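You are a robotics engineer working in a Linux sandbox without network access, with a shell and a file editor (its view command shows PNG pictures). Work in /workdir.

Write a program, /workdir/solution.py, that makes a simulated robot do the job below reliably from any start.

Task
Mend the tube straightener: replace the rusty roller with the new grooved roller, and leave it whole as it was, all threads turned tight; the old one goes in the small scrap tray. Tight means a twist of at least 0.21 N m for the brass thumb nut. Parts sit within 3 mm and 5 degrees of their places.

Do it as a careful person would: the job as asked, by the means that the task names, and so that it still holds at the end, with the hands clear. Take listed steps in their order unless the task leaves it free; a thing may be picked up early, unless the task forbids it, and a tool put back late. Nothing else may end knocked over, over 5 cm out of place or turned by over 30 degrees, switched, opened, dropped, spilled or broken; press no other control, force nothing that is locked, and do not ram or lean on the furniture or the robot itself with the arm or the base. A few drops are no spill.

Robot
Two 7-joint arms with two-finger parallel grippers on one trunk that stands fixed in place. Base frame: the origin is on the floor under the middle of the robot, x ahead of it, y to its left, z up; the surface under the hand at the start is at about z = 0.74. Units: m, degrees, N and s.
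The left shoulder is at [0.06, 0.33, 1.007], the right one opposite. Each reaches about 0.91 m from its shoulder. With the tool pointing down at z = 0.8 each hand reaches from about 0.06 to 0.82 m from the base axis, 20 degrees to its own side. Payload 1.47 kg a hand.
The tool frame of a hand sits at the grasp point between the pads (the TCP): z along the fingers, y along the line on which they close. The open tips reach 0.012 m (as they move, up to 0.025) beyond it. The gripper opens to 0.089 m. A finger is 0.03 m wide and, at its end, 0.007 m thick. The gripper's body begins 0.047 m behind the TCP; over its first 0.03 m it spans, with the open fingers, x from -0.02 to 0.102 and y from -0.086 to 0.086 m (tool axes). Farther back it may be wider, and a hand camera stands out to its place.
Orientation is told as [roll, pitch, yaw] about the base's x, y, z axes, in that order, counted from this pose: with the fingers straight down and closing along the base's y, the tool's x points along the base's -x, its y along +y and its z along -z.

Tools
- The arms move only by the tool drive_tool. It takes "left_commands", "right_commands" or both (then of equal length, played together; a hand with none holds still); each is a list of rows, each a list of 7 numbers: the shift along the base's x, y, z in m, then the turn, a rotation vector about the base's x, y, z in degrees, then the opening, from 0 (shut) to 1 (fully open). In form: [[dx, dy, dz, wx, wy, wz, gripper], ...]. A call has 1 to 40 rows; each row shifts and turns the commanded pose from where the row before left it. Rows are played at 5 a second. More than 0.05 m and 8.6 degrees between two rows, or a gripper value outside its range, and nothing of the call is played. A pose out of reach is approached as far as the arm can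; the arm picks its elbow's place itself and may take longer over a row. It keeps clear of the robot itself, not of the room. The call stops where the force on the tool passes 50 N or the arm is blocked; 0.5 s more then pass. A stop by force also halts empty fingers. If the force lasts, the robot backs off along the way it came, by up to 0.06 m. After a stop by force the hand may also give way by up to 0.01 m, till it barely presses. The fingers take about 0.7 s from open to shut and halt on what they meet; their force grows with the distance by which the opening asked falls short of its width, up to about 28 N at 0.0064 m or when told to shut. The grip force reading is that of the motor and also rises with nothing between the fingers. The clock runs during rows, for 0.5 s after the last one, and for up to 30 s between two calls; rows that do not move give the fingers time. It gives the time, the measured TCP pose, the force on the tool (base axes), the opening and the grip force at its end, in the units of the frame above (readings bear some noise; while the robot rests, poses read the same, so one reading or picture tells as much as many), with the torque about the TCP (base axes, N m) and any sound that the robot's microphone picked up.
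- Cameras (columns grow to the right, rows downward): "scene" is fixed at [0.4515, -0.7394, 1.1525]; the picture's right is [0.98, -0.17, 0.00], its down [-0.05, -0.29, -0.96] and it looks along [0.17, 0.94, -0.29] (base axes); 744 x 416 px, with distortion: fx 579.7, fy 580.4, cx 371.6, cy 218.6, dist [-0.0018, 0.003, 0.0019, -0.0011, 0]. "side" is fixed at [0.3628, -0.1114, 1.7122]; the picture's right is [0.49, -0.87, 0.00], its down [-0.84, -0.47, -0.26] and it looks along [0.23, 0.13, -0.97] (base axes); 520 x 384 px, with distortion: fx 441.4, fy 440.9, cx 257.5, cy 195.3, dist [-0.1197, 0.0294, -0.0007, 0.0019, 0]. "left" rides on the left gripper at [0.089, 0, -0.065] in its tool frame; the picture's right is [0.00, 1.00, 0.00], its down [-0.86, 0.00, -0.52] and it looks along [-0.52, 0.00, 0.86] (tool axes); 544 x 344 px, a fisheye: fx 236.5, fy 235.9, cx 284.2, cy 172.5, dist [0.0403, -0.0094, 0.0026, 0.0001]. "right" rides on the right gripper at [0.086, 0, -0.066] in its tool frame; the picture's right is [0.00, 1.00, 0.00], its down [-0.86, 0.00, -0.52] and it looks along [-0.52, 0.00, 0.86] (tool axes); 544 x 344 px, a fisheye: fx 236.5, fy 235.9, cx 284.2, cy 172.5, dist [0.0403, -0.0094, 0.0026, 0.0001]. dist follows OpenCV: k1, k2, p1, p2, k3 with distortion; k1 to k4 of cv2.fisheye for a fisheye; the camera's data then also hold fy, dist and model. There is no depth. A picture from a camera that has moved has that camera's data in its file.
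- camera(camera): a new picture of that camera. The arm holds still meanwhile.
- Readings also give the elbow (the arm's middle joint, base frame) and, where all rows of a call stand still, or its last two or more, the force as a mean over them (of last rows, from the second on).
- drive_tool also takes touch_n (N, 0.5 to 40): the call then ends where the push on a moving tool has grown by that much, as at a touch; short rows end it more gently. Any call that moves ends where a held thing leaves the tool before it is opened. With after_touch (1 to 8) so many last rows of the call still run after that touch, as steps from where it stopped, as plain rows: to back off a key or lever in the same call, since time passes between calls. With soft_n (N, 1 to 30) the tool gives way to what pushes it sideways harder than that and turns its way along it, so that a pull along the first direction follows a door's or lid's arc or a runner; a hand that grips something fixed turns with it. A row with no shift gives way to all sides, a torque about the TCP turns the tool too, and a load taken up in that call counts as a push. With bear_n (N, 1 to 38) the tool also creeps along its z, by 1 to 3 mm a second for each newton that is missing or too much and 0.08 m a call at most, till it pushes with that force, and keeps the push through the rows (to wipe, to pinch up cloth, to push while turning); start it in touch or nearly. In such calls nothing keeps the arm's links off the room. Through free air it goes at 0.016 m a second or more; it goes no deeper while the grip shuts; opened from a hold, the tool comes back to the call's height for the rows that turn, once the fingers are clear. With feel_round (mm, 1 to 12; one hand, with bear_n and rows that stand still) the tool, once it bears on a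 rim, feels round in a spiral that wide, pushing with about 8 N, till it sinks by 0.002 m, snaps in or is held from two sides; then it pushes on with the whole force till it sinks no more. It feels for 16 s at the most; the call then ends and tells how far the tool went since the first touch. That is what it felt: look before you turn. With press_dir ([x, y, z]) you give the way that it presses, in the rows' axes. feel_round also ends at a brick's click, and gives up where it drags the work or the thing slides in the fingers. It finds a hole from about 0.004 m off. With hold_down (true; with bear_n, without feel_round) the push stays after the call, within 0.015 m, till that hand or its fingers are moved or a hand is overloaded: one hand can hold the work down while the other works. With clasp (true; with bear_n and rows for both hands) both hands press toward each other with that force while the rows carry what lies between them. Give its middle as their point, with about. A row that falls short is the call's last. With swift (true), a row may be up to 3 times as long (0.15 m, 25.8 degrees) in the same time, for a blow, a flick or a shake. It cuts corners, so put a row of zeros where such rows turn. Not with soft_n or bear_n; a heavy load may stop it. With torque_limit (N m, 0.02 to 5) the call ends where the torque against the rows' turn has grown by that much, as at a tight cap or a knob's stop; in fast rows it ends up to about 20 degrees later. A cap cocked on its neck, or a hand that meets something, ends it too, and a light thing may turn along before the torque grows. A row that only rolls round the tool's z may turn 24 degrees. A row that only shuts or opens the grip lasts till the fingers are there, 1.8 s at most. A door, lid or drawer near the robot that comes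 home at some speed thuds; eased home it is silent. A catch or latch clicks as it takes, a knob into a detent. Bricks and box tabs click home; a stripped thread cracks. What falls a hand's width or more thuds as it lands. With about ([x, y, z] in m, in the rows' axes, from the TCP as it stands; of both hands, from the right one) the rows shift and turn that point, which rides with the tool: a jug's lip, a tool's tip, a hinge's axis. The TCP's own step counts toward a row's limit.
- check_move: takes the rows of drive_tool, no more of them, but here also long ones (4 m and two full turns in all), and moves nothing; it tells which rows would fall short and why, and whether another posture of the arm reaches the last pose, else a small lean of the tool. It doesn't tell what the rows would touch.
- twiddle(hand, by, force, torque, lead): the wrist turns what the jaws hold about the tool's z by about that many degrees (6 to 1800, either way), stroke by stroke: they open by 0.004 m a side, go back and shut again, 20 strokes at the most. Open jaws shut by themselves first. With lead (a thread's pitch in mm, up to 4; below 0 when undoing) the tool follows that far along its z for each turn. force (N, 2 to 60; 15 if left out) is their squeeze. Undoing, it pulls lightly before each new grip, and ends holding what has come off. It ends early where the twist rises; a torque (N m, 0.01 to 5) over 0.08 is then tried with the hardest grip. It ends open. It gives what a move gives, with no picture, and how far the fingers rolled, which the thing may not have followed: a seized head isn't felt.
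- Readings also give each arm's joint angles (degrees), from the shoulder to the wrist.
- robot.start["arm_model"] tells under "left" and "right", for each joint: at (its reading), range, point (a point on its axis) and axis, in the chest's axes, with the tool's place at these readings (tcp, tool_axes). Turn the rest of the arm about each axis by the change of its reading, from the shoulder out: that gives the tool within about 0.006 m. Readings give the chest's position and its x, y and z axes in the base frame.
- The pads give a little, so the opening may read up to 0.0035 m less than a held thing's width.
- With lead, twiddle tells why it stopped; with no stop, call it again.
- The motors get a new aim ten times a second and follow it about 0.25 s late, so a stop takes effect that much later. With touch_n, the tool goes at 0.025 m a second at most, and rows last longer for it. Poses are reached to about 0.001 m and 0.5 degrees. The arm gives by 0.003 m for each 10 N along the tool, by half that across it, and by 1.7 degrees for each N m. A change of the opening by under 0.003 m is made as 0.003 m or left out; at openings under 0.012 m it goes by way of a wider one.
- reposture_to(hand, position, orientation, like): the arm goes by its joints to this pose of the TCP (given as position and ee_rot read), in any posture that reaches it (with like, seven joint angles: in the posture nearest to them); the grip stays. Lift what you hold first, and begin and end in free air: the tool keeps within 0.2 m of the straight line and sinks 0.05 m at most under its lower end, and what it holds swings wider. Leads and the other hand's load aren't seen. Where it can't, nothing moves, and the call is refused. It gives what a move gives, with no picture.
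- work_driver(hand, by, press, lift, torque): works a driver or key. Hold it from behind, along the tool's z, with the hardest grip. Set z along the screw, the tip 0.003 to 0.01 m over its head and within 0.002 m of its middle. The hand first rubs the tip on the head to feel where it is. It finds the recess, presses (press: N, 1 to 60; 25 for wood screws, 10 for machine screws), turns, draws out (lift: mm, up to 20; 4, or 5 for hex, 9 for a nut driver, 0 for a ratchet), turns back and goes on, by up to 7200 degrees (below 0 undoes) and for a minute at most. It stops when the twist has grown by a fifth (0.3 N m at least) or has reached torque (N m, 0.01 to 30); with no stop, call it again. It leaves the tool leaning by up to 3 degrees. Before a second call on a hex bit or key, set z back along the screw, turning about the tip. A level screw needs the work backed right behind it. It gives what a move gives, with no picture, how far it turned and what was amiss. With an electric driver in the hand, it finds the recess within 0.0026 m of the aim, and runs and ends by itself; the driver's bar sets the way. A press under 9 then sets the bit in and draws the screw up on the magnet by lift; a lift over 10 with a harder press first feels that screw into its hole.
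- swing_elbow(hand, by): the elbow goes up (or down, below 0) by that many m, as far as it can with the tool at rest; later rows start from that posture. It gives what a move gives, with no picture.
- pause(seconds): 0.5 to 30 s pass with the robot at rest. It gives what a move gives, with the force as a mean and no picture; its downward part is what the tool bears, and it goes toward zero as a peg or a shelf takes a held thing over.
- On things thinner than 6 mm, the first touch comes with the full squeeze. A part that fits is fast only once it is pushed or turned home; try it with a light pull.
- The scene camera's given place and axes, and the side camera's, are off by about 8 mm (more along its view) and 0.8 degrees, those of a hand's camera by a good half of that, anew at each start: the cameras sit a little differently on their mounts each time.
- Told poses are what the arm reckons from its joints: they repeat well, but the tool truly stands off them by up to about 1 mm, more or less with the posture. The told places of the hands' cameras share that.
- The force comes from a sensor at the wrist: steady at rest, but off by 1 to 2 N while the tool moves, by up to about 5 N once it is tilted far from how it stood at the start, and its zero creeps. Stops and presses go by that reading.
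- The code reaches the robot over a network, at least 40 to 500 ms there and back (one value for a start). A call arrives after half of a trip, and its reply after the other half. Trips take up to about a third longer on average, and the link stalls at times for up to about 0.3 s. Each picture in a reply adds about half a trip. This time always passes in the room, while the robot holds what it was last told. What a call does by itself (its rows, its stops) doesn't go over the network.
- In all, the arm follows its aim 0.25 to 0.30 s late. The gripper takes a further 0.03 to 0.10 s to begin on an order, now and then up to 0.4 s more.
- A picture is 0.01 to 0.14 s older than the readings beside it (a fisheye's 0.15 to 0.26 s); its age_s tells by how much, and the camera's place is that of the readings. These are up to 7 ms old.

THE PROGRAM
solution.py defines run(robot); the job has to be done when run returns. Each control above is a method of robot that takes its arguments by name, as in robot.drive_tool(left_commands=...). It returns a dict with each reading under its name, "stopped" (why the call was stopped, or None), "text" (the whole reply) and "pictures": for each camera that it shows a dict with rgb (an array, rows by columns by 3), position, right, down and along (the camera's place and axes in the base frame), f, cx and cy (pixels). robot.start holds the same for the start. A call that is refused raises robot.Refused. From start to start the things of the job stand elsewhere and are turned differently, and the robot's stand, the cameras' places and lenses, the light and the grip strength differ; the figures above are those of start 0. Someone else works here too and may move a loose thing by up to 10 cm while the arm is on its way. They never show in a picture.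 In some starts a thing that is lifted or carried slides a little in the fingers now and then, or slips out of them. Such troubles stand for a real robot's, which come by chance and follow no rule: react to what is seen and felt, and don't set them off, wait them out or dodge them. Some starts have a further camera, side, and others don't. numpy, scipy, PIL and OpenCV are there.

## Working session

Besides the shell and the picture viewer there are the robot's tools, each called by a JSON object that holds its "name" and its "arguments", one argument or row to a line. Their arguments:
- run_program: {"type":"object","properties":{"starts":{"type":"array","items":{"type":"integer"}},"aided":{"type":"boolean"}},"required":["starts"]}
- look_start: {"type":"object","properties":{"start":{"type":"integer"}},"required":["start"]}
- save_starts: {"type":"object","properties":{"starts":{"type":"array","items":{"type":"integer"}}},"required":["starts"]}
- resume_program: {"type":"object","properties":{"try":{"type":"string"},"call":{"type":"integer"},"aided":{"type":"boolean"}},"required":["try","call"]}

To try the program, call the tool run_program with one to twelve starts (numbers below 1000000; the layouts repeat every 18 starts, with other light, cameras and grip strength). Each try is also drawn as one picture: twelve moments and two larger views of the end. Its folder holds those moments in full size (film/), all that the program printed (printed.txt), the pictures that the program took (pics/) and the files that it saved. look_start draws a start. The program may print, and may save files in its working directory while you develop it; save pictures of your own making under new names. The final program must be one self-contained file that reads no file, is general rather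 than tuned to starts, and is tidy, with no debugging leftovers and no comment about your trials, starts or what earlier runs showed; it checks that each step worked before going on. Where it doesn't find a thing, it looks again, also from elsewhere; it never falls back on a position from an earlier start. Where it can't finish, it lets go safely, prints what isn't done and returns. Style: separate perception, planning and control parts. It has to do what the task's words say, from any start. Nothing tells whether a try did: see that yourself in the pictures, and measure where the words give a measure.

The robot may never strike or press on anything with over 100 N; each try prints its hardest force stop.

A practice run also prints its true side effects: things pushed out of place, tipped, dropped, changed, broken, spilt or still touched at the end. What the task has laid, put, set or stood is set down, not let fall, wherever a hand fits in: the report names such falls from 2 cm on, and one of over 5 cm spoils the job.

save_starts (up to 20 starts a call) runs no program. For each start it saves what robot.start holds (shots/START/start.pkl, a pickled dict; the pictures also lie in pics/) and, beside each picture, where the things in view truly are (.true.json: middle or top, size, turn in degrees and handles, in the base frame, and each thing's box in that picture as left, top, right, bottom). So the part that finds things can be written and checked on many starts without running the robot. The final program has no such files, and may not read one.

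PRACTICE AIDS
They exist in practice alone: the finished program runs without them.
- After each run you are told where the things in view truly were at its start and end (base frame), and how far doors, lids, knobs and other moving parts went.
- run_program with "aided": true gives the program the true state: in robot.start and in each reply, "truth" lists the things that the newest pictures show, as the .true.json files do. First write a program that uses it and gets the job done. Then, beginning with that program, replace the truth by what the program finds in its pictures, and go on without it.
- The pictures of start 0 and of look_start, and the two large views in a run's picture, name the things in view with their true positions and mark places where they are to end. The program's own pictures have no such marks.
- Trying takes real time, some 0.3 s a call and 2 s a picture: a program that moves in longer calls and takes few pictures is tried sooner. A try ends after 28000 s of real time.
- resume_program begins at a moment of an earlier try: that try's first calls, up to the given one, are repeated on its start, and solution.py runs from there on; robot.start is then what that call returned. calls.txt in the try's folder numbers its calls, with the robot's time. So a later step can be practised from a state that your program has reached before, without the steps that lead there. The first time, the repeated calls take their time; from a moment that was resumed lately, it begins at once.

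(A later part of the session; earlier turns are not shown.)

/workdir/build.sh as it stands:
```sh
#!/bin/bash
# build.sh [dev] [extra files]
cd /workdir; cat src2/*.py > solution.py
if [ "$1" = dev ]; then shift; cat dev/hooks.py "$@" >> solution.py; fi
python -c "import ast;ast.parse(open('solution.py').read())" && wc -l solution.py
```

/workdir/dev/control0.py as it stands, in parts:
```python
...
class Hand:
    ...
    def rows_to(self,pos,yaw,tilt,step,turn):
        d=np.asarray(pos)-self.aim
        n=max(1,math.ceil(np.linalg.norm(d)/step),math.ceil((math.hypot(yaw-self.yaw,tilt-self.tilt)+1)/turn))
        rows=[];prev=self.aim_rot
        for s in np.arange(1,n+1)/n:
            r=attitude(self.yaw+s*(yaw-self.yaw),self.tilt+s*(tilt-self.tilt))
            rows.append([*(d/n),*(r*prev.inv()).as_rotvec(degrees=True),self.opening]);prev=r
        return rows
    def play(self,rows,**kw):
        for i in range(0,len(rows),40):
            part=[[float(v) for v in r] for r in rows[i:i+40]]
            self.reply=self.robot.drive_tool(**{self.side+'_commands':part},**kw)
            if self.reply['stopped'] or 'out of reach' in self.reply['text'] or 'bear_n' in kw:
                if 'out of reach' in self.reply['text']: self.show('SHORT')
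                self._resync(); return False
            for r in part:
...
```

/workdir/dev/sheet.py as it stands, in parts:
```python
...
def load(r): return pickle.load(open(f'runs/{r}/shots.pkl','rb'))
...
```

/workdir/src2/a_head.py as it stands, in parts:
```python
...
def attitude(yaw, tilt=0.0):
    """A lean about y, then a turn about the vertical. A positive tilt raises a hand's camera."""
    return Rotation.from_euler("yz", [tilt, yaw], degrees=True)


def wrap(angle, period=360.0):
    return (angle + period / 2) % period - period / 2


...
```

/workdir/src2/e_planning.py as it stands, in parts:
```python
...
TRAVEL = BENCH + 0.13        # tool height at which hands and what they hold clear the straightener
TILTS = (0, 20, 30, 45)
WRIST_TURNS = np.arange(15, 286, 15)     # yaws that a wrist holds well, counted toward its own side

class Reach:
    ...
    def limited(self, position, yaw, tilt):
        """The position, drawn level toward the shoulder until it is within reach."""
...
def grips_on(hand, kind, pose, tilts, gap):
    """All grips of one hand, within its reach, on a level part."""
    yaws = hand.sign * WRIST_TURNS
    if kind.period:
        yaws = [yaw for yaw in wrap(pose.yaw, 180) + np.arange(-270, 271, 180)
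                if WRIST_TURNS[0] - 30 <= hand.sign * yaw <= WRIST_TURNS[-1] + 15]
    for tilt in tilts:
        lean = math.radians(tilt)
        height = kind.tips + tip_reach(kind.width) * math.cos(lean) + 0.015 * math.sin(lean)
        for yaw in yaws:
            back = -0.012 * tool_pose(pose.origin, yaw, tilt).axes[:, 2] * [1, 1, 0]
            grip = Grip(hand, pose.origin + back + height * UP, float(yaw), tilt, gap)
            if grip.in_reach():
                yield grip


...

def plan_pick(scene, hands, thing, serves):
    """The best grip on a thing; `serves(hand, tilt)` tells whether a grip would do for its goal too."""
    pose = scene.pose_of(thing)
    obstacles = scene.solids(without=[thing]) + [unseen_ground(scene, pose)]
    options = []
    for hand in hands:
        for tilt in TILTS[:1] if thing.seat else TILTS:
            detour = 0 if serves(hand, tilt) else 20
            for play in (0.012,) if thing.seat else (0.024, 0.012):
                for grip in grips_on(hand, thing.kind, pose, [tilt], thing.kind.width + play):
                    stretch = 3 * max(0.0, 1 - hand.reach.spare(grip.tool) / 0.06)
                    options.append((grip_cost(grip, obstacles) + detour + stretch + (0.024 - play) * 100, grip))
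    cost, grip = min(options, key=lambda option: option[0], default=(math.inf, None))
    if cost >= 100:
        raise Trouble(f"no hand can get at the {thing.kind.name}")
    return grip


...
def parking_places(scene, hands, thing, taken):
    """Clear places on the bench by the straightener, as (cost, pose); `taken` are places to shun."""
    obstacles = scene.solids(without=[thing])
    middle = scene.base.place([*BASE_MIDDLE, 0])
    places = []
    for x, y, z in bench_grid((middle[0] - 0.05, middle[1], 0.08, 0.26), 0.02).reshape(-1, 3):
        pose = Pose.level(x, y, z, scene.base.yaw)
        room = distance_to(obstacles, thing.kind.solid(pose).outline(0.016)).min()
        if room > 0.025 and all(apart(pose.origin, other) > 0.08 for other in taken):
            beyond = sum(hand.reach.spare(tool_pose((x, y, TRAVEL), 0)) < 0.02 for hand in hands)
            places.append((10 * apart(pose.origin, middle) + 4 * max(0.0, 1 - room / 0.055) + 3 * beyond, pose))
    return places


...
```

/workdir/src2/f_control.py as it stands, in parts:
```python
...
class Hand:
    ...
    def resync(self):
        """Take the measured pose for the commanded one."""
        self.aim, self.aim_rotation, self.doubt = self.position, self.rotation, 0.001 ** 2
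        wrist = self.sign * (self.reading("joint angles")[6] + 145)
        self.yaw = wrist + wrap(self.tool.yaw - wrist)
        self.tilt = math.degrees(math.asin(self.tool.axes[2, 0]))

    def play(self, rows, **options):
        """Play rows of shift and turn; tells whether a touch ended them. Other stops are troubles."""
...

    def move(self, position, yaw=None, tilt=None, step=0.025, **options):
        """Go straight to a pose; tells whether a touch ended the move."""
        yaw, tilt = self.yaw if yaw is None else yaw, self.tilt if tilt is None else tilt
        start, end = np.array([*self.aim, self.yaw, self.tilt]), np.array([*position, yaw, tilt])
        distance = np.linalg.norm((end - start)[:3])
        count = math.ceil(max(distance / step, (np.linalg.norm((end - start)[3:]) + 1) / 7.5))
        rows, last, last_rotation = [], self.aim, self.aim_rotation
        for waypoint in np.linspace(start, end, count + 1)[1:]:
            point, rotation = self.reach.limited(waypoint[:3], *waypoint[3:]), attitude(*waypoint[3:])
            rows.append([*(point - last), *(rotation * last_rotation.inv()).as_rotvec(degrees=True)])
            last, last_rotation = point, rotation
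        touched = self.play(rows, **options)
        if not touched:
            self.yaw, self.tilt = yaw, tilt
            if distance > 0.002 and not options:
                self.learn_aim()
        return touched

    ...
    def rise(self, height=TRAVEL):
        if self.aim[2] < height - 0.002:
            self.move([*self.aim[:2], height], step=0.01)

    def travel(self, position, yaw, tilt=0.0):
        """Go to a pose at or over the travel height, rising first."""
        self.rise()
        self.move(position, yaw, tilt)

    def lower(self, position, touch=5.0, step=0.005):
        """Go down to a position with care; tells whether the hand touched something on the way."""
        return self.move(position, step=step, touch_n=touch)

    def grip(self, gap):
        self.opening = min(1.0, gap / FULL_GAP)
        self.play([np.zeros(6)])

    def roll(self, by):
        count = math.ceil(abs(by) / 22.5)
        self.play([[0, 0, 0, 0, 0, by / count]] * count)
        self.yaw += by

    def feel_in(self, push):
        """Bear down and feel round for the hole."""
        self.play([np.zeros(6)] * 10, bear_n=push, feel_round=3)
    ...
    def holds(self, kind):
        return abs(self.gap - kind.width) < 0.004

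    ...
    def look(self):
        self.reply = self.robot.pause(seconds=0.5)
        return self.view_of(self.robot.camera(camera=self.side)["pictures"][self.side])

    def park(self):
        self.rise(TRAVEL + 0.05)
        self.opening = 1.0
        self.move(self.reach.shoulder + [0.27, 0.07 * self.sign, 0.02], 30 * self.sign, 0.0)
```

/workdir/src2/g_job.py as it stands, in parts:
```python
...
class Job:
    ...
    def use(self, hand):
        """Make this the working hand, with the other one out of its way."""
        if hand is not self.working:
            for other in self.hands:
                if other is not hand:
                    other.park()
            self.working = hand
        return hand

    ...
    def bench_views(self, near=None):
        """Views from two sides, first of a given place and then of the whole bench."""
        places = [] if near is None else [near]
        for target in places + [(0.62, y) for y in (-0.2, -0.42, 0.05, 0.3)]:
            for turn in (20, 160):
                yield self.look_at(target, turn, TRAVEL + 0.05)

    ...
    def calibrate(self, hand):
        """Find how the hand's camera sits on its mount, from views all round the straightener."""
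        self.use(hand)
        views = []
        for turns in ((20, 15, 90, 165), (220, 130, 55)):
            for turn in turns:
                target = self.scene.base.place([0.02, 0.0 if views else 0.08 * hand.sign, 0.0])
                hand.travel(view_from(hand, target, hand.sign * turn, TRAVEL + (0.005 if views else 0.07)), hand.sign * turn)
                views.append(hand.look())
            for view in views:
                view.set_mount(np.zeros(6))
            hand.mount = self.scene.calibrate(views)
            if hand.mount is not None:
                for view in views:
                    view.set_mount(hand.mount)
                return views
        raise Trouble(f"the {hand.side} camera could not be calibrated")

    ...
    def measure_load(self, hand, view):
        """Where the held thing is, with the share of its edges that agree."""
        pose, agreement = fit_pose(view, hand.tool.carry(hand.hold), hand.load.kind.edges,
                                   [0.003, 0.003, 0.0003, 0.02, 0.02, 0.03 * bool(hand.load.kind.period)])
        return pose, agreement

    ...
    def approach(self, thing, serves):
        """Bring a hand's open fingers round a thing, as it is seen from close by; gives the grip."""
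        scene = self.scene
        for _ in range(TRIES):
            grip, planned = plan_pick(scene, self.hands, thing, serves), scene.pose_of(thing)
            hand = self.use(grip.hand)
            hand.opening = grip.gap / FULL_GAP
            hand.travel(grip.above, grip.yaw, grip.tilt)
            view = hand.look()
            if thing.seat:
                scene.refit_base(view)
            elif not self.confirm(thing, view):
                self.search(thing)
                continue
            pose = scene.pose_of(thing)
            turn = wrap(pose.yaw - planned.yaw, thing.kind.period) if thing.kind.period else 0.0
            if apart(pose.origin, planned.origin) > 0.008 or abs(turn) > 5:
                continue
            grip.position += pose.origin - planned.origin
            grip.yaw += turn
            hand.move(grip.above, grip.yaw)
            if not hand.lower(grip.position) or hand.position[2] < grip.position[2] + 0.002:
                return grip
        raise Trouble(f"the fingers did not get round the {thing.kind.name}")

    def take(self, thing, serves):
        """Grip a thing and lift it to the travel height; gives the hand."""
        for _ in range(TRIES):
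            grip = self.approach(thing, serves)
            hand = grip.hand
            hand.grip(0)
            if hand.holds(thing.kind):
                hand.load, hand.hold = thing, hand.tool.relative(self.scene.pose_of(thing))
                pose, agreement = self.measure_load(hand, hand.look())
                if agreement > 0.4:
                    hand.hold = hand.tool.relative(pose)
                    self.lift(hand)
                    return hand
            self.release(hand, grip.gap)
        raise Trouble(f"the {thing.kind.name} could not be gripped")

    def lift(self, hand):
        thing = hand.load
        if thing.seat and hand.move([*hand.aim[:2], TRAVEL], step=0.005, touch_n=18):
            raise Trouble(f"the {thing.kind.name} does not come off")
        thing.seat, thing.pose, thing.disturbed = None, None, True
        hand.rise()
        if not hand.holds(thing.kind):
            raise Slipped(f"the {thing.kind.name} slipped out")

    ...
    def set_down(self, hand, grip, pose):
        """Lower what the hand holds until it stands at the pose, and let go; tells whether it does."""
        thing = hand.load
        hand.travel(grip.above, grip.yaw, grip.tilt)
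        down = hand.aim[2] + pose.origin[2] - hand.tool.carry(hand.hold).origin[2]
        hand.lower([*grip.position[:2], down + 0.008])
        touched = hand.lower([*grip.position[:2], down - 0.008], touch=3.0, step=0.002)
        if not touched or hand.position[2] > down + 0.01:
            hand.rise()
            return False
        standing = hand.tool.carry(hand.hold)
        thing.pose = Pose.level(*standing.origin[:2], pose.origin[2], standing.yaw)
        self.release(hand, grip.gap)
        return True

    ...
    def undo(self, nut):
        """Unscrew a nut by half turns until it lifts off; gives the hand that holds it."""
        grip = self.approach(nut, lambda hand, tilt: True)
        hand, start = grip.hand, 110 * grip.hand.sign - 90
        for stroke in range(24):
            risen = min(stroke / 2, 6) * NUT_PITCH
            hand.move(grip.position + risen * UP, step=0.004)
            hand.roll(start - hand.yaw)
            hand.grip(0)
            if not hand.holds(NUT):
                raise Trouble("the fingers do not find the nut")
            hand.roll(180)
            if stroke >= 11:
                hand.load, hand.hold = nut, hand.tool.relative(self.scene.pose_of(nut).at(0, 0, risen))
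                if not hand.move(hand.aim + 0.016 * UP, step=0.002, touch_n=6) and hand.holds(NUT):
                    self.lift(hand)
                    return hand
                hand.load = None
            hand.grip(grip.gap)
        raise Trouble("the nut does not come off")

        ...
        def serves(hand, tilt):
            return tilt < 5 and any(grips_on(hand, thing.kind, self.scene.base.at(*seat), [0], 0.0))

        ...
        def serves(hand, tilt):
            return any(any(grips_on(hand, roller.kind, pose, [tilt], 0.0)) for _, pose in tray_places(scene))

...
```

```bash
cd /workdir; d=$(ls -d runs/* | tail -1); echo $d; sed -E 's/ F \[[^]]*\] Mz [^ ]* gap [^ ]* gf [^ ]*//' $d/log.txt | cut -c1-330
```

```text
runs/015_start52
#1 t2 r n9  p [0.3298, -0.3999, 1.0272] e [0.0, 0.2, -29.8] q [48, -59, -40, 138, -33, 93, -127]  
[74.2, -20.5, -49.9, 119.3, -16.1, 74.7, -149.5]
#2 t4 l n5  p [0.4501, 0.1498, 0.9997] e [0.3, 0.0, 30.0] q [72, -12, -44, 121, -9, 69, -118]  
#3 t6 l n0 {'position': [0.55, 0.1, 0.98], 'orientation': [0, 0, 30], 'like': [10, 10, 20, 100, 0, 70, -115]} p [0.5498, 0.0998, 0.9799] e [0.1, -0.1, 29.7] q [6, 14, 21, 98, -6, 69, -121]  
#4 t8 l n7  p [0.6008, -0.0003, 0.8701] e [-0.1, -0.3, 20.4] q [16, 39, 21, 81, -15, 63, -120]  
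#5 t14 l n25  p [0.6009, 0.0005, 0.8697] e [0.1, 0.2, -159.6] q [38, 37, -10, 81, 6, 62, 48]  
#6 t20 l n25  p [0.6009, -0.0003, 0.8699] e [0.1, 0.1, 20.2] q [16, 39, 22, 80, -15, 64, -120]  
#7 t23 l n10  p [0.5005, -0.1992, 0.8692] e [-0.2, 0.2, 90.1] q [44, 52, 11, 57, -9, 72, -36]  
#8 t29 l n25  p [0.5004, -0.1995, 0.8696] e [0.1, -0.2, -90.0] q [61, 53, -20, 56, 17, 73, 133]  
#9 t38 l n35  p [0.4512, -0.2002, 0.87] e [-0.1, 0.0, 14.9] q [38, 45, 24, 70, -18, 68, -102]  
#10 t43 l n25  p [0.4511, 0.3995, 0.8701] e [-0.1, 0.1, 14.8] q [-12, -6, 2, 140, 0, 45, -176]  
#11 t46 l n11  p [0.7006, 0.4191, 0.8704] e [-0.1, 0.1, 14.9] q [-10, 40, 3, 76, -2, 64, -172]  
#12 t54 l n37  p [0.7014, 0.4188, 0.871] e [0.0, -0.3, -74.7] q [20, 48, -43, 74, 33, 70, 80]  
#13 t59 l n20  p [0.4508, -0.0008, 0.8702] e [0.1, -0.2, -74.8] q [86, 21, -50, 115, 21, 52, 131]  
#14 t67 l n39  p [0.4509, -0.0004, 0.8704] e [-0.1, -0.2, 0.0] q [50, 14, -10, 116, 3, 50, -142]  
#15 t72 l n18  p [0.3311, 0.399, 1.0301] e [-0.2, -0.1, 30.1] q [24, -46, -27, 140, -19, 83, -143]  
#16 t78 l n25  p [0.5507, -0.1516, 0.8696] e [0.1, -0.3, 90.0] q [45, 52, -2, 56, 1, 73, -46]  
#17 t84 l n25  p [0.3306, 0.399, 1.0303] e [-0.2, 0.0, 30.3] q [24, -46, -27, 140, -19, 83, -143]  
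#18 t90 l n25  p [0.551, -0.1505, 0.8715] e [0.1, -0.4, 0.0] q [48, 51, -6, 57, 4, 72, -138]  
#19 t96 l n25  p [0.3299, 0.3999, 1.0305] e [0.0, 0.1, 29.9] q [24, -46, -27, 140, -19, 84, -143]  
#20 t102 l n25  p [0.5504, -0.1507, 0.8718] e [0.0, -0.2, -179.9] q [44, 51, 1, 56, -1, 73, 45]  
#21 t104 l n5  p [0.5503, -0.1505, 0.92] e [0.0, -0.2, 179.9] q [44, 51, 1, 49, -1, 80, 45]  
#22 t109 l n25  p [0.3302, 0.4003, 1.0279] e [0.1, -0.2, 30.0] q [24, -46, -27, 140, -20, 83, -143]  
[48.5, -58.9, -40.0, 138.4, -33.3, 93.0, -127.0]
#23 t113 r n12  p [0.4504, -0.1509, 0.9994] e [0.0, -0.3, -30.3] q [77, -14, -48, 121, -11, 68, -116]  
#24 t115 r n0 {'position': [0.55, -0.1, 0.98], 'orientation': [0, 0, -30], 'like': [10, 10, 20, 100, 0, 70, -115]} p [0.5508, -0.1, 0.9797] e [0.0, 0.0, -29.8] q [7, 14, 21, 98, -5, 69, -122]  
#25 t117 r n7  p [0.5994, 0.0004, 0.8709] e [-0.2, 0.0, -20.3] q [17, 39, 21, 81, -14, 63, -120]  
#26 t123 r n25  p [0.5991, -0.0004, 0.8702] e [-0.2, 0.0, 159.6] q [39, 37, -10, 82, 7, 62, 48]  
#27 t128 r n25  p [0.5996, 0.0003, 0.87] e [-0.2, -0.2, -20.2] q [16, 39, 22, 81, -15, 63, -120]  
#28 t131 r n10  p [0.499, 0.2003, 0.8695] e [0.1, -0.1, -90.5] q [45, 52, 11, 56, -9, 72, -35]  
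#29 t137 r n25  p [0.4988, 0.2003, 0.8693] e [0.1, 0.0, 89.7] q [60, 53, -18, 56, 15, 73, 134]  
#30 t144 r n35  p [0.4507, 0.1999, 0.8701] e [0.2, 0.0, -14.8] q [37, 46, 26, 71, -20, 68, -102]  
#31 t150 r n24  p [0.4498, -0.3999, 0.8701] e [0.0, 0.0, -14.9] q [-12, -6, 2, 141, 0, 45, -175]  
#32 t153 r n11  p [0.6998, -0.4194, 0.8709] e [-0.1, 0.0, -14.9] q [-10, 40, 3, 76, -2, 64, -172]  
#33 t161 r n37  p [0.6998, -0.4196, 0.8696] e [0.0, 0.0, 74.9] q [21, 49, -45, 75, 34, 70, 80]  
#34 t165 r n20  p [0.4496, -0.0001, 0.8698] e [-0.1, 0.0, 75.0] q [89, 22, -53, 115, 22, 53, 130]  
#35 t174 r n39  p [0.4494, 0.0008, 0.8698] e [-0.1, -0.2, 0.2] q [49, 14, -9, 116, 3, 50, -142]  
#36 t178 r n18  p [0.3287, -0.3994, 1.0301] e [0.0, 0.0, -30.2] q [25, -47, -27, 140, -20, 84, -142]  
#37 t184 r n25  p [0.5492, 0.1512, 0.8697] e [0.1, -0.1, -89.8] q [47, 51, -4, 57, 3, 72, -47]  
#38 t190 r n25  p [0.3289, -0.4, 1.0297] e [0.2, 0.3, -29.9] q [25, -47, -28, 140, -20, 84, -143]  
#39 t196 r n25  p [0.5495, 0.1502, 0.8699] e [-0.3, 0.3, -0.2] q [48, 52, -7, 57, 6, 73, -138]  
#40 t201 r n25  p [0.3288, -0.3996, 1.0302] e [0.2, 0.0, -30.1] q [25, -47, -28, 140, -20, 84, -142]  
#41 t207 r n25  p [0.5493, 0.1505, 0.8701] e [0.1, -0.2, -179.8] q [44, 51, 0, 57, 0, 72, 44]  
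END
```

```bash
cd /workdir; python - <<'E'
def sub(f,a,b):
    s=open(f).read(); assert a in s,(f,a); open(f,'w').write(s.replace(a,b))
f='src2/f_control.py'
sub(f,'''    def move(self, position, yaw=None, tilt=None, step=0.025, **options):
        """Go straight to a pose; tells whether a touch ended the move."""
        yaw, tilt = self.yaw if yaw is None else yaw, self.tilt if tilt is None else tilt
        start, end = np.array([*self.aim, self.yaw, self.tilt]), np.array([*position, yaw, tilt])
        distance = np.linalg.norm((end - start)[:3])
        count = math.ceil(max(distance / step, (np.linalg.norm((end - start)[3:]) + 1) / 7.5))
''','''    def rows_to(self, position, yaw, tilt, step=0.025):
        start, end = np.array([*self.aim, self.yaw, self.tilt]), np.array([*position, yaw, tilt])
        count = math.ceil(max(np.linalg.norm((end - start)[:3]) / step, (np.linalg.norm((end - start)[3:]) + 1) / 7.8))
''')
sub(f,'''        touched = self.play(rows, **options)
''','''        return rows

    def move(self, position, yaw=None, tilt=None, step=0.025, **options):
        """Go straight to a pose; tells whether a touch ended the move."""
        yaw, tilt = self.yaw if yaw is None else yaw, self.tilt if tilt is None else tilt
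        distance = np.linalg.norm(position - self.aim)
        touched = self.play(self.rows_to(position, yaw, tilt, step), **options)
''')
sub(f,'''        self.rise()
        self.move(position, yaw, tilt)
''','''        self.rise()
        rows = [[*map(float, row), self.opening] for row in self.rows_to(position, yaw, tilt)[:40]]
        if "every row is in reach" not in self.robot.check_move(**{f"{self.side}_commands": rows})["text"]:
            self.rise(TRAVEL + 0.08)
            self.unfold([*position[:2], TRAVEL + 0.08], yaw, tilt)
        self.move(position, yaw, tilt)

    def unfold(self, position, yaw, tilt=0.0):
        """Go to a pose high over the bench with the elbow up and ahead, where no joint is near its end."""
        position = self.reach.limited(position, yaw, tilt)
        ahead, aside, _ = position - self.reach.shoulder
        inward = -self.sign * math.degrees(math.atan2(aside, ahead))
        self.reply = self.robot.reposture_to(
            hand=self.side, position=position.tolist(),
            orientation=attitude(yaw, tilt).as_euler("xyz", degrees=True).tolist(),
            like=[inward - 15, 15, 15, 100, 0, 70, self.sign * yaw + inward - 180])
        self.resync()
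''')
sub(f,'''    def park(self):''','''    def unpark(self):
        self.unfold(self.reach.shoulder + [0.48, -0.18 * self.sign, -0.02], 45 * self.sign)

    def park(self):''')
f='src2/g_job.py'
sub(f,'''            self.working = hand
''','''            hand.unpark()
            self.working = hand
''')
sub(f,'((20, 15, 90, 165), (220, 130, 55))','((25, 20, 95, 170), (220, 130, 55))')
sub(f,'for turn in (20, 160)','for turn in (30, 160)')
sub(f,'[0.003, 0.003, 0.0003, 0.02, 0.02, 0.03 * bool(hand.load.kind.period)])','[0.003, 0.003, 0.0002, 0, 0, 0.03 * bool(hand.load.kind.period)])')
sub(f,'plan_pick(scene, self.hands, thing, serves)','plan_pick(scene, self.hands, self.working, thing, serves)')
sub(f,'''        hand.rise()
        if not hand.holds(thing.kind):''','''        hand.rise()
        self.measure_load(hand, hand.look())
        if not hand.holds(thing.kind):''')
sub(f,'''        down = hand.aim[2] + pose''','''        self.measure_load(hand, hand.look())
        down = hand.aim[2] + pose''')
sub(f,"hand, start = grip.hand, 110 * grip.hand.sign - 90","hand, start = grip.hand, 130 * grip.hand.sign - 90")
f='src2/e_planning.py'
sub(f,'np.arange(15, 286, 15)','np.arange(30, 286, 15)')
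sub(f,'''    yaws = hand.sign * WRIST_TURNS
''','''    yaws = hand.sign * WRIST_TURNS + wrap(pose.yaw, 15)
''')
sub(f,'WRIST_TURNS[0] - 30 <= hand.sign * yaw <= WRIST_TURNS[-1] + 15','WRIST_TURNS[0] <= hand.sign * yaw <= WRIST_TURNS[-1]')
sub(f,'def plan_pick(scene, hands, thing, serves)','def plan_pick(scene, hands, working, thing, serves)')
sub(f,'detour = 0 if serves(hand, tilt) else 20','detour = (0 if serves(hand, tilt) else 20) + 0.5 * (hand is not working)')
sub(f,'(middle[0] - 0.05, middle[1], 0.08, 0.26)','(middle[0] - 0.05, middle[1], 0.08, 0.34)')
E
./build.sh dev
```

```text
1267 solution.py
```

{"name": "run_program", "arguments": {
  "starts": [52,42,47,49,50,54,55,56,61,62,64,66],
  "aided": true
}}

```text
start 52: the program ran to its end; ended at 470 s after 301 calls; force stops 0; side effects: none; picture: runs/016_start52/film.png
truly, at the start (base frame, m): grooved roller middle [0.613, 0.048, 0.783], turned -90.0 degrees; grooved roller middle [0.767, 0.023, 0.752], turned -133.0 degrees; grooved roller middle [0.614, -0.096, 0.783], turned -90.0 degrees; grooved roller middle [0.662, 0.012, 0.783], turned -90.0 degrees; grooved roller middle [0.663, -0.06, 0.783], turned -90.0 degrees; long tie bar middle [0.614, -0.024, 0.801], turned -90.0 degrees; short tie bar middle [0.663, -0.024, 0.801], turned -90.0 degrees; brass thumb nut middle [0.613, 0.048, 0.813], turned -90.0 degrees; brass thumb nut middle [0.614, -0.096, 0.813], turned -90.0 degrees; brass thumb nut middle [0.662, 0.012, 0.813], turned -90.0 degrees; brass thumb nut middle [0.663, -0.06, 0.813], turned -90.0 degrees; rusty roller middle [0.614, -0.024, 0.783], turned -90.0 degrees; strt scrap top [0.63, 0.226, 0.744], turned -93.0 degrees; small scrap tray middle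 [0.63, 0.226, 0.758], turned -93.0 degrees
truly, at the end (base frame, m): grooved roller middle [0.613, 0.048, 0.783], turned -90.0 degrees; grooved roller middle [0.549, -0.226, 0.752], turned 151.0 degrees; grooved roller middle [0.614, -0.096, 0.783], turned -90.0 degrees; grooved roller middle [0.662, 0.012, 0.783], turned -90.0 degrees; grooved roller middle [0.663, -0.06, 0.783], turned -90.0 degrees; long tie bar middle [0.508, 0.117, 0.745], turned -90.0 degrees; short tie bar middle [0.663, -0.024, 0.801], turned -90.0 degrees; brass thumb nut middle [0.509, -0.124, 0.748], turned 145.0 degrees; brass thumb nut middle [0.508, -0.025, 0.748], turned -138.0 degrees; brass thumb nut middle [0.662, 0.012, 0.813], turned -90.0 degrees; brass thumb nut middle [0.663, -0.06, 0.813], turned -90.0 degrees; rusty roller middle [0.628, 0.225, 0.756], turned -138.0 degrees; strt scrap top [0.63, 0.226, 0.744], turned -93.0 degrees; small scrap tray middle [0.63, 0.226, 0.758], turned -93.0 degrees
FAILED Trouble('the fingers did not get round the new roller')

start 42: the program ran to its end; ended at 433 s after 245 calls; force stops 0; side effects: strt rusty is still touched; picture: runs/016_start42/film.png
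truly, at the start (base frame, m): grooved roller middle [0.564, -0.102, 0.783], turned -90.0 degrees; grooved roller middle [0.675, -0.418, 0.752], turned -73.0 degrees; grooved roller middle [0.564, -0.246, 0.783], turned -90.0 degrees; grooved roller middle [0.613, -0.138, 0.783], turned -90.0 degrees; grooved roller middle [0.613, -0.21, 0.783], turned -90.0 degrees; long tie bar middle [0.564, -0.174, 0.801], turned -90.0 degrees; short tie bar middle [0.613, -0.174, 0.801], turned -90.0 degrees; brass thumb nut middle [0.564, -0.102, 0.813], turned -90.0 degrees; brass thumb nut middle [0.564, -0.246, 0.813], turned -90.0 degrees; brass thumb nut middle [0.613, -0.138, 0.813], turned -90.0 degrees; brass thumb nut middle [0.613, -0.21, 0.813], turned -90.0 degrees; rusty roller middle [0.564, -0.174, 0.783], turned -90.0 degrees; strt scrap top [0.563, 0.094, 0.744], turned -80.0 degrees; small scrap tray middle [0.563, 0.094, 0.758], turned -80.0 degrees
truly, at the end (base frame, m): grooved roller middle [0.564, -0.102, 0.783], turned -90.0 degrees; grooved roller middle [0.675, -0.418, 0.752], turned -73.0 degrees; grooved roller middle [0.564, -0.246, 0.783], turned -90.0 degrees; grooved roller middle [0.613, -0.138, 0.783], turned -90.0 degrees; grooved roller middle [0.613, -0.21, 0.783], turned -90.0 degrees; long tie bar middle [0.458, -0.333, 0.745], turned -90.0 degrees; short tie bar middle [0.613, -0.174, 0.801], turned -90.0 degrees; brass thumb nut middle [0.459, -0.076, 0.748], turned -144.0 degrees; brass thumb nut middle [0.458, -0.176, 0.748], turned -138.0 degrees; brass thumb nut middle [0.613, -0.138, 0.813], turned -90.0 degrees; brass thumb nut middle [0.613, -0.21, 0.813], turned -90.0 degrees; rusty roller middle [0.562, 0.094, 0.884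], turned -35.0 degrees; strt scrap top [0.563, 0.094, 0.744], turned -80.0 degrees; small scrap tray middle [0.563, 0.094, 0.758], turned -80.0 degrees; leaflet middle [0.831, -0.11, 0.873], turned -93.0 degrees
FAILED Trouble('the tray is not seen')

start 47: the program ran to its end; ended at 452 s after 281 calls; force stops 0; side effects: none; picture: runs/016_start47/film.png
truly, at the start (base frame, m): grooved roller middle [0.564, -0.002, 0.783], turned -90.0 degrees; grooved roller middle [0.439, -0.134, 0.752], turned -115.0 degrees; grooved roller middle [0.564, -0.146, 0.783], turned -90.0 degrees; grooved roller middle [0.613, -0.038, 0.783], turned -90.0 degrees; grooved roller middle [0.613, -0.11, 0.783], turned -90.0 degrees; long tie bar middle [0.564, -0.074, 0.801], turned -90.0 degrees; short tie bar middle [0.613, -0.074, 0.801], turned -90.0 degrees; brass thumb nut middle [0.564, -0.002, 0.813], turned -90.0 degrees; brass thumb nut middle [0.564, -0.146, 0.813], turned -90.0 degrees; brass thumb nut middle [0.613, -0.038, 0.813], turned -90.0 degrees; brass thumb nut middle [0.613, -0.11, 0.813], turned -90.0 degrees; rusty roller middle [0.564, -0.074, 0.783], turned -90.0 degrees; strt scrap top [0.513, 0.182, 0.744], turned -61.0 degrees; small scrap tray middle [0.513, 0.182, 0.758], turned -61.0 degrees
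truly, at the end (base frame, m): grooved roller middle [0.564, -0.002, 0.783], turned -90.0 degrees; grooved roller middle [0.439, -0.134, 0.752], turned -115.0 degrees; grooved roller middle [0.564, -0.146, 0.783], turned -90.0 degrees; grooved roller middle [0.613, -0.038, 0.783], turned -90.0 degrees; grooved roller middle [0.613, -0.11, 0.783], turned -90.0 degrees; long tie bar middle [0.599, -0.353, 0.745], turned -90.0 degrees; short tie bar middle [0.613, -0.074, 0.801], turned -90.0 degrees; brass thumb nut middle [0.479, -0.214, 0.748], turned -142.0 degrees; brass thumb nut middle [0.458, -0.033, 0.748], turned 39.0 degrees; brass thumb nut middle [0.613, -0.038, 0.813], turned -90.0 degrees; brass thumb nut middle [0.613, -0.11, 0.813], turned -90.0 degrees; rusty roller middle [0.512, 0.183, 0.756], turned -15.0 degrees; strt scrap top [0.513, 0.182, 0.744], turned -61.0 degrees; small scrap tray middle [0.513, 0.182, 0.758], turned -61.0 degrees
FAILED Trouble('the fingers did not get round the new roller')

start 49: the program ran to its end; ended at 745 s after 401 calls; force stops 0; side effects: none; picture: runs/016_start49/film.png
truly, at the start (base frame, m): grooved roller middle [0.613, 0.098, 0.783], turned -90.0 degrees; grooved roller middle [0.756, -0.108, 0.752], turned -178.0 degrees; grooved roller middle [0.614, -0.046, 0.783], turned -90.0 degrees; grooved roller middle [0.662, 0.062, 0.783], turned -90.0 degrees; grooved roller middle [0.663, -0.01, 0.783], turned -90.0 degrees; long tie bar middle [0.613, 0.026, 0.801], turned -90.0 degrees; short tie bar middle [0.662, 0.026, 0.801], turned -90.0 degrees; brass thumb nut middle [0.613, 0.098, 0.813], turned -90.0 degrees; brass thumb nut middle [0.614, -0.046, 0.813],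 turned -90.0 degrees; brass thumb nut middle [0.662, 0.062, 0.813], turned -90.0 degrees; brass thumb nut middle [0.663, -0.01, 0.813], turned -90.0 degrees; rusty roller middle [0.613, 0.026, 0.783], turned -90.0 degrees; strt scrap top [0.559, 0.255, 0.744], turned -81.0 degrees; small scrap tray middle [0.559, 0.255, 0.758], turned -81.0 degrees
truly, at the end (base frame, m): grooved roller middle [0.613, 0.098, 0.783], turned -90.0 degrees; grooved roller middle [0.614, 0.026, 0.783], turned 123.0 degrees; grooved roller middle [0.614, -0.046, 0.783], turned -90.0 degrees; grooved roller middle [0.662, 0.062, 0.783], turned -90.0 degrees; grooved roller middle [0.663, -0.01, 0.783], turned -90.0 degrees; long tie bar middle [0.614, 0.026, 0.801], turned -90.0 degrees; short tie bar middle [0.662, 0.026, 0.801], turned -90.0 degrees; brass thumb nut middle [0.509, -0.074, 0.748], turned 142.0 degrees; brass thumb nut middle [0.614, -0.046, 0.813], turned -168.0 degrees; brass thumb nut middle [0.662, 0.062, 0.813], turned -90.0 degrees; brass thumb nut middle [0.663, -0.01, 0.813], turned -90.0 degrees; rusty roller middle [0.559, 0.255, 0.756], turned 144.0 degrees; strt scrap top [0.559, 0.255, 0.744], turned -81.0 degrees; small scrap tray middle [0.559, 0.255, 0.758], turned -81.0 degrees
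FAILED Trouble('the fingers did not get round the thumb nut')

start 50: the program ran to its end; ended at 449 s after 301 calls; force stops 0; side effects: none; picture: runs/016_start50/film.png
truly, at the start (base frame, m): grooved roller middle [0.563, 0.048, 0.783], turned -90.0 degrees; grooved roller middle [0.708, 0.019, 0.752], turned 145.0 degrees; grooved roller middle [0.564, -0.096, 0.783], turned -90.0 degrees; grooved roller middle [0.612, 0.012, 0.783], turned -90.0 degrees; grooved roller middle [0.613, -0.06, 0.783], turned -90.0 degrees; long tie bar middle [0.564, -0.024, 0.801], turned -90.0 degrees; short tie bar middle [0.613, -0.024, 0.801], turned -90.0 degrees; brass thumb nut middle [0.563, 0.048, 0.813], turned -90.0 degrees; brass thumb nut middle [0.564, -0.096, 0.813], turned -90.0 degrees; brass thumb nut middle [0.612, 0.012, 0.813], turned -90.0 degrees; brass thumb nut middle [0.613, -0.06, 0.813], turned -90.0 degrees; rusty roller middle [0.564, -0.024, 0.783], turned -90.0 degrees; strt scrap top [0.564, 0.247, 0.744], turned -69.0 degrees; small scrap tray middle [0.564, 0.247, 0.758], turned -69.0 degrees
truly, at the end (base frame, m): grooved roller middle [0.563, 0.048, 0.783], turned -90.0 degrees; grooved roller middle [0.457, -0.223, 0.752], turned 56.0 degrees; grooved roller middle [0.564, -0.096, 0.783], turned -90.0 degrees; grooved roller middle [0.612, 0.012, 0.783], turned -90.0 degrees; grooved roller middle [0.613, -0.06, 0.783], turned -90.0 degrees; long tie bar middle [0.457, 0.116, 0.745], turned -90.0 degrees; short tie bar middle [0.613, -0.024, 0.801], turned -90.0 degrees; brass thumb nut middle [0.458, -0.123, 0.748], turned -136.0 degrees; brass thumb nut middle [0.458, -0.024, 0.748], turned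 -139.0 degrees; brass thumb nut middle [0.612, 0.012, 0.813], turned -90.0 degrees; brass thumb nut middle [0.613, -0.06, 0.813], turned -90.0 degrees; rusty roller middle [0.562, 0.247, 0.756], turned 156.0 degrees; strt scrap top [0.564, 0.247, 0.744], turned -69.0 degrees; small scrap tray middle [0.564, 0.247, 0.758], turned -69.0 degrees
FAILED Trouble('the fingers did not get round the new roller')

start 54: the program ran to its end; ended at 392 s after 236 calls; force stops 0; side effects: strt rusty is still touched; picture: runs/016_start54/film.png
truly, at the start (base frame, m): grooved roller middle [0.564, -0.002, 0.783], turned -90.0 degrees; grooved roller middle [0.699, -0.118, 0.752], turned -36.0 degrees; grooved roller middle [0.564, -0.146, 0.783], turned -90.0 degrees; grooved roller middle [0.613, -0.038, 0.783], turned -90.0 degrees; grooved roller middle [0.613, -0.11, 0.783], turned -90.0 degrees; long tie bar middle [0.564, -0.074, 0.801], turned -90.0 degrees; short tie bar middle [0.613, -0.074, 0.801], turned -90.0 degrees; brass thumb nut middle [0.564, -0.002, 0.813], turned -90.0 degrees; brass thumb nut middle [0.564, -0.146, 0.813], turned -90.0 degrees; brass thumb nut middle [0.613, -0.038, 0.813], turned -90.0 degrees; brass thumb nut middle [0.613, -0.11, 0.813], turned -90.0 degrees; rusty roller middle [0.564, -0.074, 0.783], turned -90.0 degrees; strt scrap top [0.578, 0.206, 0.744], turned -112.0 degrees; small scrap tray middle [0.578, 0.206, 0.758], turned -112.0 degrees
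truly, at the end (base frame, m): grooved roller middle [0.564, -0.002, 0.783], turned -90.0 degrees; grooved roller middle [0.699, -0.118, 0.752], turned -36.0 degrees; grooved roller middle [0.564, -0.146, 0.783], turned -90.0 degrees; grooved roller middle [0.613, -0.038, 0.783], turned -90.0 degrees; grooved roller middle [0.613, -0.11, 0.783], turned -90.0 degrees; long tie bar middle [0.459, 0.106, 0.745], turned -90.0 degrees; short tie bar middle [0.613, -0.074, 0.801], turned -90.0 degrees; brass thumb nut middle [0.458, -0.173, 0.748], turned 36.0 degrees; brass thumb nut middle [0.459, -0.073, 0.748], turned -140.0 degrees; brass thumb nut middle [0.613, -0.038, 0.813], turned -90.0 degrees; brass thumb nut middle [0.613, -0.11, 0.813], turned -90.0 degrees; rusty roller middle [0.579, 0.205, 0.885], turned -157.0 degrees; strt scrap top [0.578, 0.206, 0.744], turned -112.0 degrees; small scrap tray middle [0.578, 0.206, 0.758], turned -112.0 degrees; leaflet middle [0.908, -0.003, 0.873], turned -77.0 degrees
FAILED Trouble('the tray is not seen')

start 55: the program ran to its end; ended at 432 s after 281 calls; force stops 0; side effects: none; picture: runs/016_start55/film.png
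truly, at the start (base frame, m): grooved roller middle [0.564, -0.052, 0.783], turned -90.0 degrees; grooved roller middle [0.48, -0.353, 0.752], turned -167.0 degrees; grooved roller middle [0.564, -0.196, 0.783], turned -90.0 degrees; grooved roller middle [0.613, -0.088, 0.783], turned -90.0 degrees; grooved roller middle [0.613, -0.16, 0.783], turned -90.0 degrees; long tie bar middle [0.564, -0.124, 0.801], turned -90.0 degrees; short tie bar middle [0.613, -0.124, 0.801], turned -90.0 degrees; brass thumb nut middle [0.564, -0.052, 0.813], turned -90.0 degrees; brass thumb nut middle [0.564, -0.196, 0.813], turned -90.0 degrees; brass thumb nut middle [0.613, -0.088, 0.813], turned -90.0 degrees; brass thumb nut middle [0.613, -0.16, 0.813], turned -90.0 degrees; rusty roller middle [0.564, -0.124, 0.783], turned -90.0 degrees; strt scrap top [0.705, 0.113, 0.744], turned -98.0 degrees; small scrap tray middle [0.705, 0.113, 0.758], turned -98.0 degrees
truly, at the end (base frame, m): grooved roller middle [0.564, -0.052, 0.783], turned -90.0 degrees; grooved roller middle [0.48, -0.353, 0.752], turned -167.0 degrees; grooved roller middle [0.564, -0.196, 0.783], turned -90.0 degrees; grooved roller middle [0.613, -0.088, 0.783], turned -90.0 degrees; grooved roller middle [0.613, -0.16, 0.783], turned -90.0 degrees; long tie bar middle [0.459, 0.036, 0.745], turned -90.0 degrees; short tie bar middle [0.613, -0.124, 0.801], turned -90.0 degrees; brass thumb nut middle [0.459, -0.224, 0.748], turned -137.0 degrees; brass thumb nut middle [0.458, -0.125, 0.748], turned -135.0 degrees; brass thumb nut middle [0.613, -0.088, 0.813], turned -90.0 degrees; brass thumb nut middle [0.613, -0.16, 0.813], turned -90.0 degrees; rusty roller middle [0.705, 0.112, 0.756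], turned 127.0 degrees; strt scrap top [0.705, 0.113, 0.744], turned -98.0 degrees; leaflet middle [0.841, -0.254, 0.873], turned -92.0 degrees
FAILED Trouble('the fingers did not get round the new roller')

start 56: the program ran to its end; ended at 475 s after 300 calls; force stops 0; side effects: none; picture: runs/016_start56/film.png
truly, at the start (base frame, m): grooved roller middle [0.613, 0.098, 0.783], turned -90.0 degrees; grooved roller middle [0.756, -0.193, 0.752], turned 26.0 degrees; grooved roller middle [0.613, -0.046, 0.783], turned -90.0 degrees; grooved roller middle [0.662, 0.062, 0.783], turned -90.0 degrees; grooved roller middle [0.662, -0.01, 0.783], turned -90.0 degrees; long tie bar middle [0.613, 0.026, 0.801], turned -90.0 degrees; short tie bar middle [0.662, 0.026, 0.801], turned -90.0 degrees; brass thumb nut middle [0.613, 0.098, 0.813], turned -90.0 degrees; brass thumb nut middle [0.613, -0.046, 0.813], turned -90.0 degrees; brass thumb nut middle [0.662, 0.062, 0.813], turned -90.0 degrees; brass thumb nut middle [0.662, -0.01, 0.813], turned -90.0 degrees; rusty roller middle [0.613, 0.026, 0.783], turned -90.0 degrees; strt scrap top [0.654, 0.321, 0.744], turned -98.0 degrees; small scrap tray middle [0.654, 0.321, 0.758], turned -98.0 degrees
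truly, at the end (base frame, m): grooved roller middle [0.613, 0.098, 0.783], turned -90.0 degrees; grooved roller middle [0.53, -0.175, 0.752], turned 115.0 degrees; grooved roller middle [0.613, -0.046, 0.783], turned -90.0 degrees; grooved roller middle [0.662, 0.062, 0.783], turned -90.0 degrees; grooved roller middle [0.662, -0.01, 0.783], turned -90.0 degrees; long tie bar middle [0.522, 0.171, 0.745], turned -91.0 degrees; short tie bar middle [0.662, 0.026, 0.801], turned -90.0 degrees; brass thumb nut middle [0.509, -0.075, 0.748], turned 141.0 degrees; brass thumb nut middle [0.509, 0.024, 0.748], turned -136.0 degrees; brass thumb nut middle [0.662, 0.062, 0.813], turned -90.0 degrees; brass thumb nut middle [0.662, -0.01, 0.813], turned -90.0 degrees; rusty roller middle [0.654, 0.32, 0.756], turned 126.0 degrees; strt scrap top [0.654, 0.321, 0.744], turned -98.0 degrees; small scrap tray middle [0.654, 0.321, 0.758], turned -98.0 degrees
FAILED Trouble('the fingers did not get round the new roller')

start 61: the program ran to its end; ended at 727 s after 379 calls; force stops 0; side effects: none; picture: runs/016_start61/film.png
truly, at the start (base frame, m): grooved roller middle [0.613, -0.002, 0.783], turned -90.0 degrees; grooved roller middle [0.716, -0.248, 0.752], turned 26.0 degrees; grooved roller middle [0.613, -0.146, 0.783], turned -90.0 degrees; grooved roller middle [0.662, -0.038, 0.783], turned -90.0 degrees; grooved roller middle [0.662, -0.11, 0.783], turned -90.0 degrees; long tie bar middle [0.613, -0.074, 0.801], turned -90.0 degrees; short tie bar middle [0.662, -0.074, 0.801], turned -90.0 degrees; brass thumb nut middle [0.613, -0.002, 0.813], turned -90.0 degrees; brass thumb nut middle [0.613, -0.146, 0.813], turned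 -90.0 degrees; brass thumb nut middle [0.662, -0.038, 0.813], turned -90.0 degrees; brass thumb nut middle [0.662, -0.11, 0.813], turned -90.0 degrees; rusty roller middle [0.613, -0.074, 0.783], turned -90.0 degrees; strt scrap top [0.631, 0.181, 0.744], turned -63.0 degrees; small scrap tray middle [0.631, 0.181, 0.758], turned -63.0 degrees
truly, at the end (base frame, m): grooved roller middle [0.613, -0.002, 0.783], turned -90.0 degrees; grooved roller middle [0.614, -0.074, 0.783], turned -123.0 degrees; grooved roller middle [0.613, -0.146, 0.783], turned -90.0 degrees; grooved roller middle [0.662, -0.038, 0.783], turned -90.0 degrees; grooved roller middle [0.662, -0.11, 0.783], turned -90.0 degrees; long tie bar middle [0.614, -0.075, 0.801], turned -90.0 degrees; short tie bar middle [0.662, -0.074, 0.801], turned -90.0 degrees; brass thumb nut middle [0.509, -0.173, 0.748], turned 39.0 degrees; brass thumb nut middle [0.613, -0.146, 0.813], turned -174.0 degrees; brass thumb nut middle [0.662, -0.038, 0.813], turned -90.0 degrees; brass thumb nut middle [0.662, -0.11, 0.813], turned -90.0 degrees; rusty roller middle [0.628, 0.18, 0.756], turned 161.0 degrees; strt scrap top [0.631, 0.181, 0.744], turned -63.0 degrees; leaflet middle [0.879, -0.084, 0.873], turned -88.0 degrees; small scrap tray middle [0.631, 0.181, 0.758], turned -63.0 degrees
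FAILED Trouble('the fingers did not get round the thumb nut')

start 62: the program ran to its end; ended at 409 s after 281 calls; force stops 0; side effects: none; picture: runs/016_start62/film.png
truly, at the start (base frame, m): grooved roller middle [0.564, -0.052, 0.783], turned -90.0 degrees; grooved roller middle [0.479, -0.281, 0.752], turned -32.0 degrees; grooved roller middle [0.564, -0.196, 0.783], turned -90.0 degrees; grooved roller middle [0.613, -0.088, 0.783], turned -90.0 degrees; grooved roller middle [0.613, -0.16, 0.783], turned -90.0 degrees; long tie bar middle [0.564, -0.124, 0.801], turned -90.0 degrees; short tie bar middle [0.613, -0.124, 0.801], turned -90.0 degrees; brass thumb nut middle [0.564, -0.052, 0.813], turned -90.0 degrees; brass thumb nut middle [0.564, -0.196, 0.813], turned -90.0 degrees; brass thumb nut middle [0.613, -0.088, 0.813], turned -90.0 degrees; brass thumb nut middle [0.613, -0.16, 0.813], turned -90.0 degrees; rusty roller middle [0.564, -0.124, 0.783], turned -90.0 degrees; strt scrap top [0.541, 0.11, 0.744], turned -55.0 degrees; small scrap tray middle [0.541, 0.11, 0.758], turned -55.0 degrees
truly, at the end (base frame, m): grooved roller middle [0.564, -0.052, 0.783], turned -90.0 degrees; grooved roller middle [0.479, -0.281, 0.752], turned -32.0 degrees; grooved roller middle [0.564, -0.196, 0.783], turned -90.0 degrees; grooved roller middle [0.613, -0.088, 0.783], turned -90.0 degrees; grooved roller middle [0.613, -0.16, 0.783], turned -90.0 degrees; long tie bar middle [0.578, -0.404, 0.745], turned -90.0 degrees; short tie bar middle [0.613, -0.124, 0.801], turned -90.0 degrees; brass thumb nut middle [0.458, -0.021, 0.748], turned 37.0 degrees; brass thumb nut middle [0.459, -0.124, 0.748],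 turned -138.0 degrees; brass thumb nut middle [0.613, -0.088, 0.813], turned -90.0 degrees; brass thumb nut middle [0.613, -0.16, 0.813], turned -90.0 degrees; rusty roller middle [0.539, 0.11, 0.756], turned -11.0 degrees; strt scrap top [0.541, 0.11, 0.744], turned -55.0 degrees; small scrap tray middle [0.541, 0.11, 0.758], turned -55.0 degrees; leaflet middle [0.887, -0.106, 0.873], turned -84.0 degrees
FAILED Trouble('the fingers did not get round the new roller')

start 64: the program ran to its end; ended at 464 s after 272 calls; force stops 0; side effects: strt roller1 is still touched; picture: runs/016_start64/film.png
truly, at the start (base frame, m): grooved roller middle [0.564, -0.002, 0.783], turned -90.0 degrees; grooved roller middle [0.478, -0.064, 0.752], turned -14.0 degrees; grooved roller middle [0.564, -0.146, 0.783], turned -90.0 degrees; grooved roller middle [0.613, -0.038, 0.783], turned -90.0 degrees; grooved roller middle [0.613, -0.11, 0.783], turned -90.0 degrees; long tie bar middle [0.564, -0.074, 0.801], turned -90.0 degrees; short tie bar middle [0.613, -0.074, 0.801], turned -90.0 degrees; brass thumb nut middle [0.564, -0.002, 0.813], turned -90.0 degrees; brass thumb nut middle [0.564, -0.146, 0.813], turned -90.0 degrees; brass thumb nut middle [0.613, -0.038, 0.813], turned -90.0 degrees; brass thumb nut middle [0.613, -0.11, 0.813], turned -90.0 degrees; rusty roller middle [0.564, -0.074, 0.783], turned -90.0 degrees; strt scrap top [0.655, 0.21, 0.744], turned -76.0 degrees; small scrap tray middle [0.655, 0.21, 0.758], turned -76.0 degrees
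truly, at the end (base frame, m): grooved roller middle [0.564, -0.002, 0.783], turned -90.0 degrees; grooved roller middle [0.563, -0.074, 0.837], turned 136.0 degrees; grooved roller middle [0.564, -0.146, 0.783], turned -90.0 degrees; grooved roller middle [0.613, -0.038, 0.783], turned -90.0 degrees; grooved roller middle [0.613, -0.11, 0.783], turned -90.0 degrees; long tie bar middle [0.497, 0.186, 0.745], turned -90.0 degrees; short tie bar middle [0.613, -0.074, 0.801], turned -90.0 degrees; brass thumb nut middle [0.457, 0.026, 0.748], turned 39.0 degrees; brass thumb nut middle [0.457, -0.153, 0.748], turned -139.0 degrees; brass thumb nut middle [0.613, -0.038, 0.813], turned -90.0 degrees; brass thumb nut middle [0.613, -0.11, 0.813], turned -90.0 degrees; rusty roller middle [0.654, 0.205, 0.756], turned 119.0 degrees; strt scrap top [0.655, 0.21, 0.744], turned -76.0 degrees; leaflet middle [0.854, -0.189, 0.873], turned -92.0 degrees; small scrap tray middle [0.655, 0.21, 0.758], turned -76.0 degrees
FAILED Trouble('the new roller and its seat are not seen clearly')

start 66: the program ran to its end; ended at 403 s after 275 calls; force stops 0; side effects: none; picture: runs/016_start66/film.png
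truly, at the start (base frame, m): grooved roller middle [0.564, -0.052, 0.783], turned -90.0 degrees; grooved roller middle [0.533, -0.421, 0.752], turned -156.0 degrees; grooved roller middle [0.564, -0.196, 0.783], turned -90.0 degrees; grooved roller middle [0.613, -0.088, 0.783], turned -90.0 degrees; grooved roller middle [0.613, -0.16, 0.783], turned -90.0 degrees; long tie bar middle [0.564, -0.124, 0.801], turned -90.0 degrees; short tie bar middle [0.613, -0.124, 0.801], turned -90.0 degrees; brass thumb nut middle [0.564, -0.052, 0.813], turned -90.0 degrees; brass thumb nut middle [0.564, -0.196, 0.813], turned -90.0 degrees; brass thumb nut middle [0.613, -0.088, 0.813], turned -90.0 degrees; brass thumb nut middle [0.613, -0.16, 0.813], turned -90.0 degrees; rusty roller middle [0.564, -0.124, 0.783], turned -90.0 degrees; strt scrap top [0.629, 0.128, 0.744], turned -96.0 degrees; small scrap tray middle [0.629, 0.128, 0.758], turned -96.0 degrees
truly, at the end (base frame, m): grooved roller middle [0.564, -0.052, 0.783], turned -90.0 degrees; grooved roller middle [0.533, -0.421, 0.752], turned -156.0 degrees; grooved roller middle [0.564, -0.196, 0.783], turned -90.0 degrees; grooved roller middle [0.613, -0.088, 0.783], turned -90.0 degrees; grooved roller middle [0.613, -0.16, 0.783], turned -90.0 degrees; long tie bar middle [0.459, 0.036, 0.745], turned -90.0 degrees; short tie bar middle [0.613, -0.124, 0.801], turned -90.0 degrees; brass thumb nut middle [0.459, -0.222, 0.748], turned -137.0 degrees; brass thumb nut middle [0.459, -0.123, 0.748], turned -140.0 degrees; brass thumb nut middle [0.613, -0.088, 0.813], turned -90.0 degrees; brass thumb nut middle [0.613, -0.16, 0.813], turned -90.0 degrees; rusty roller middle [0.625, 0.098, 0.756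], turned -6.0 degrees; strt scrap top [0.629, 0.128, 0.744], turned -96.0 degrees
FAILED Trouble('the fingers did not get round the new roller')
```

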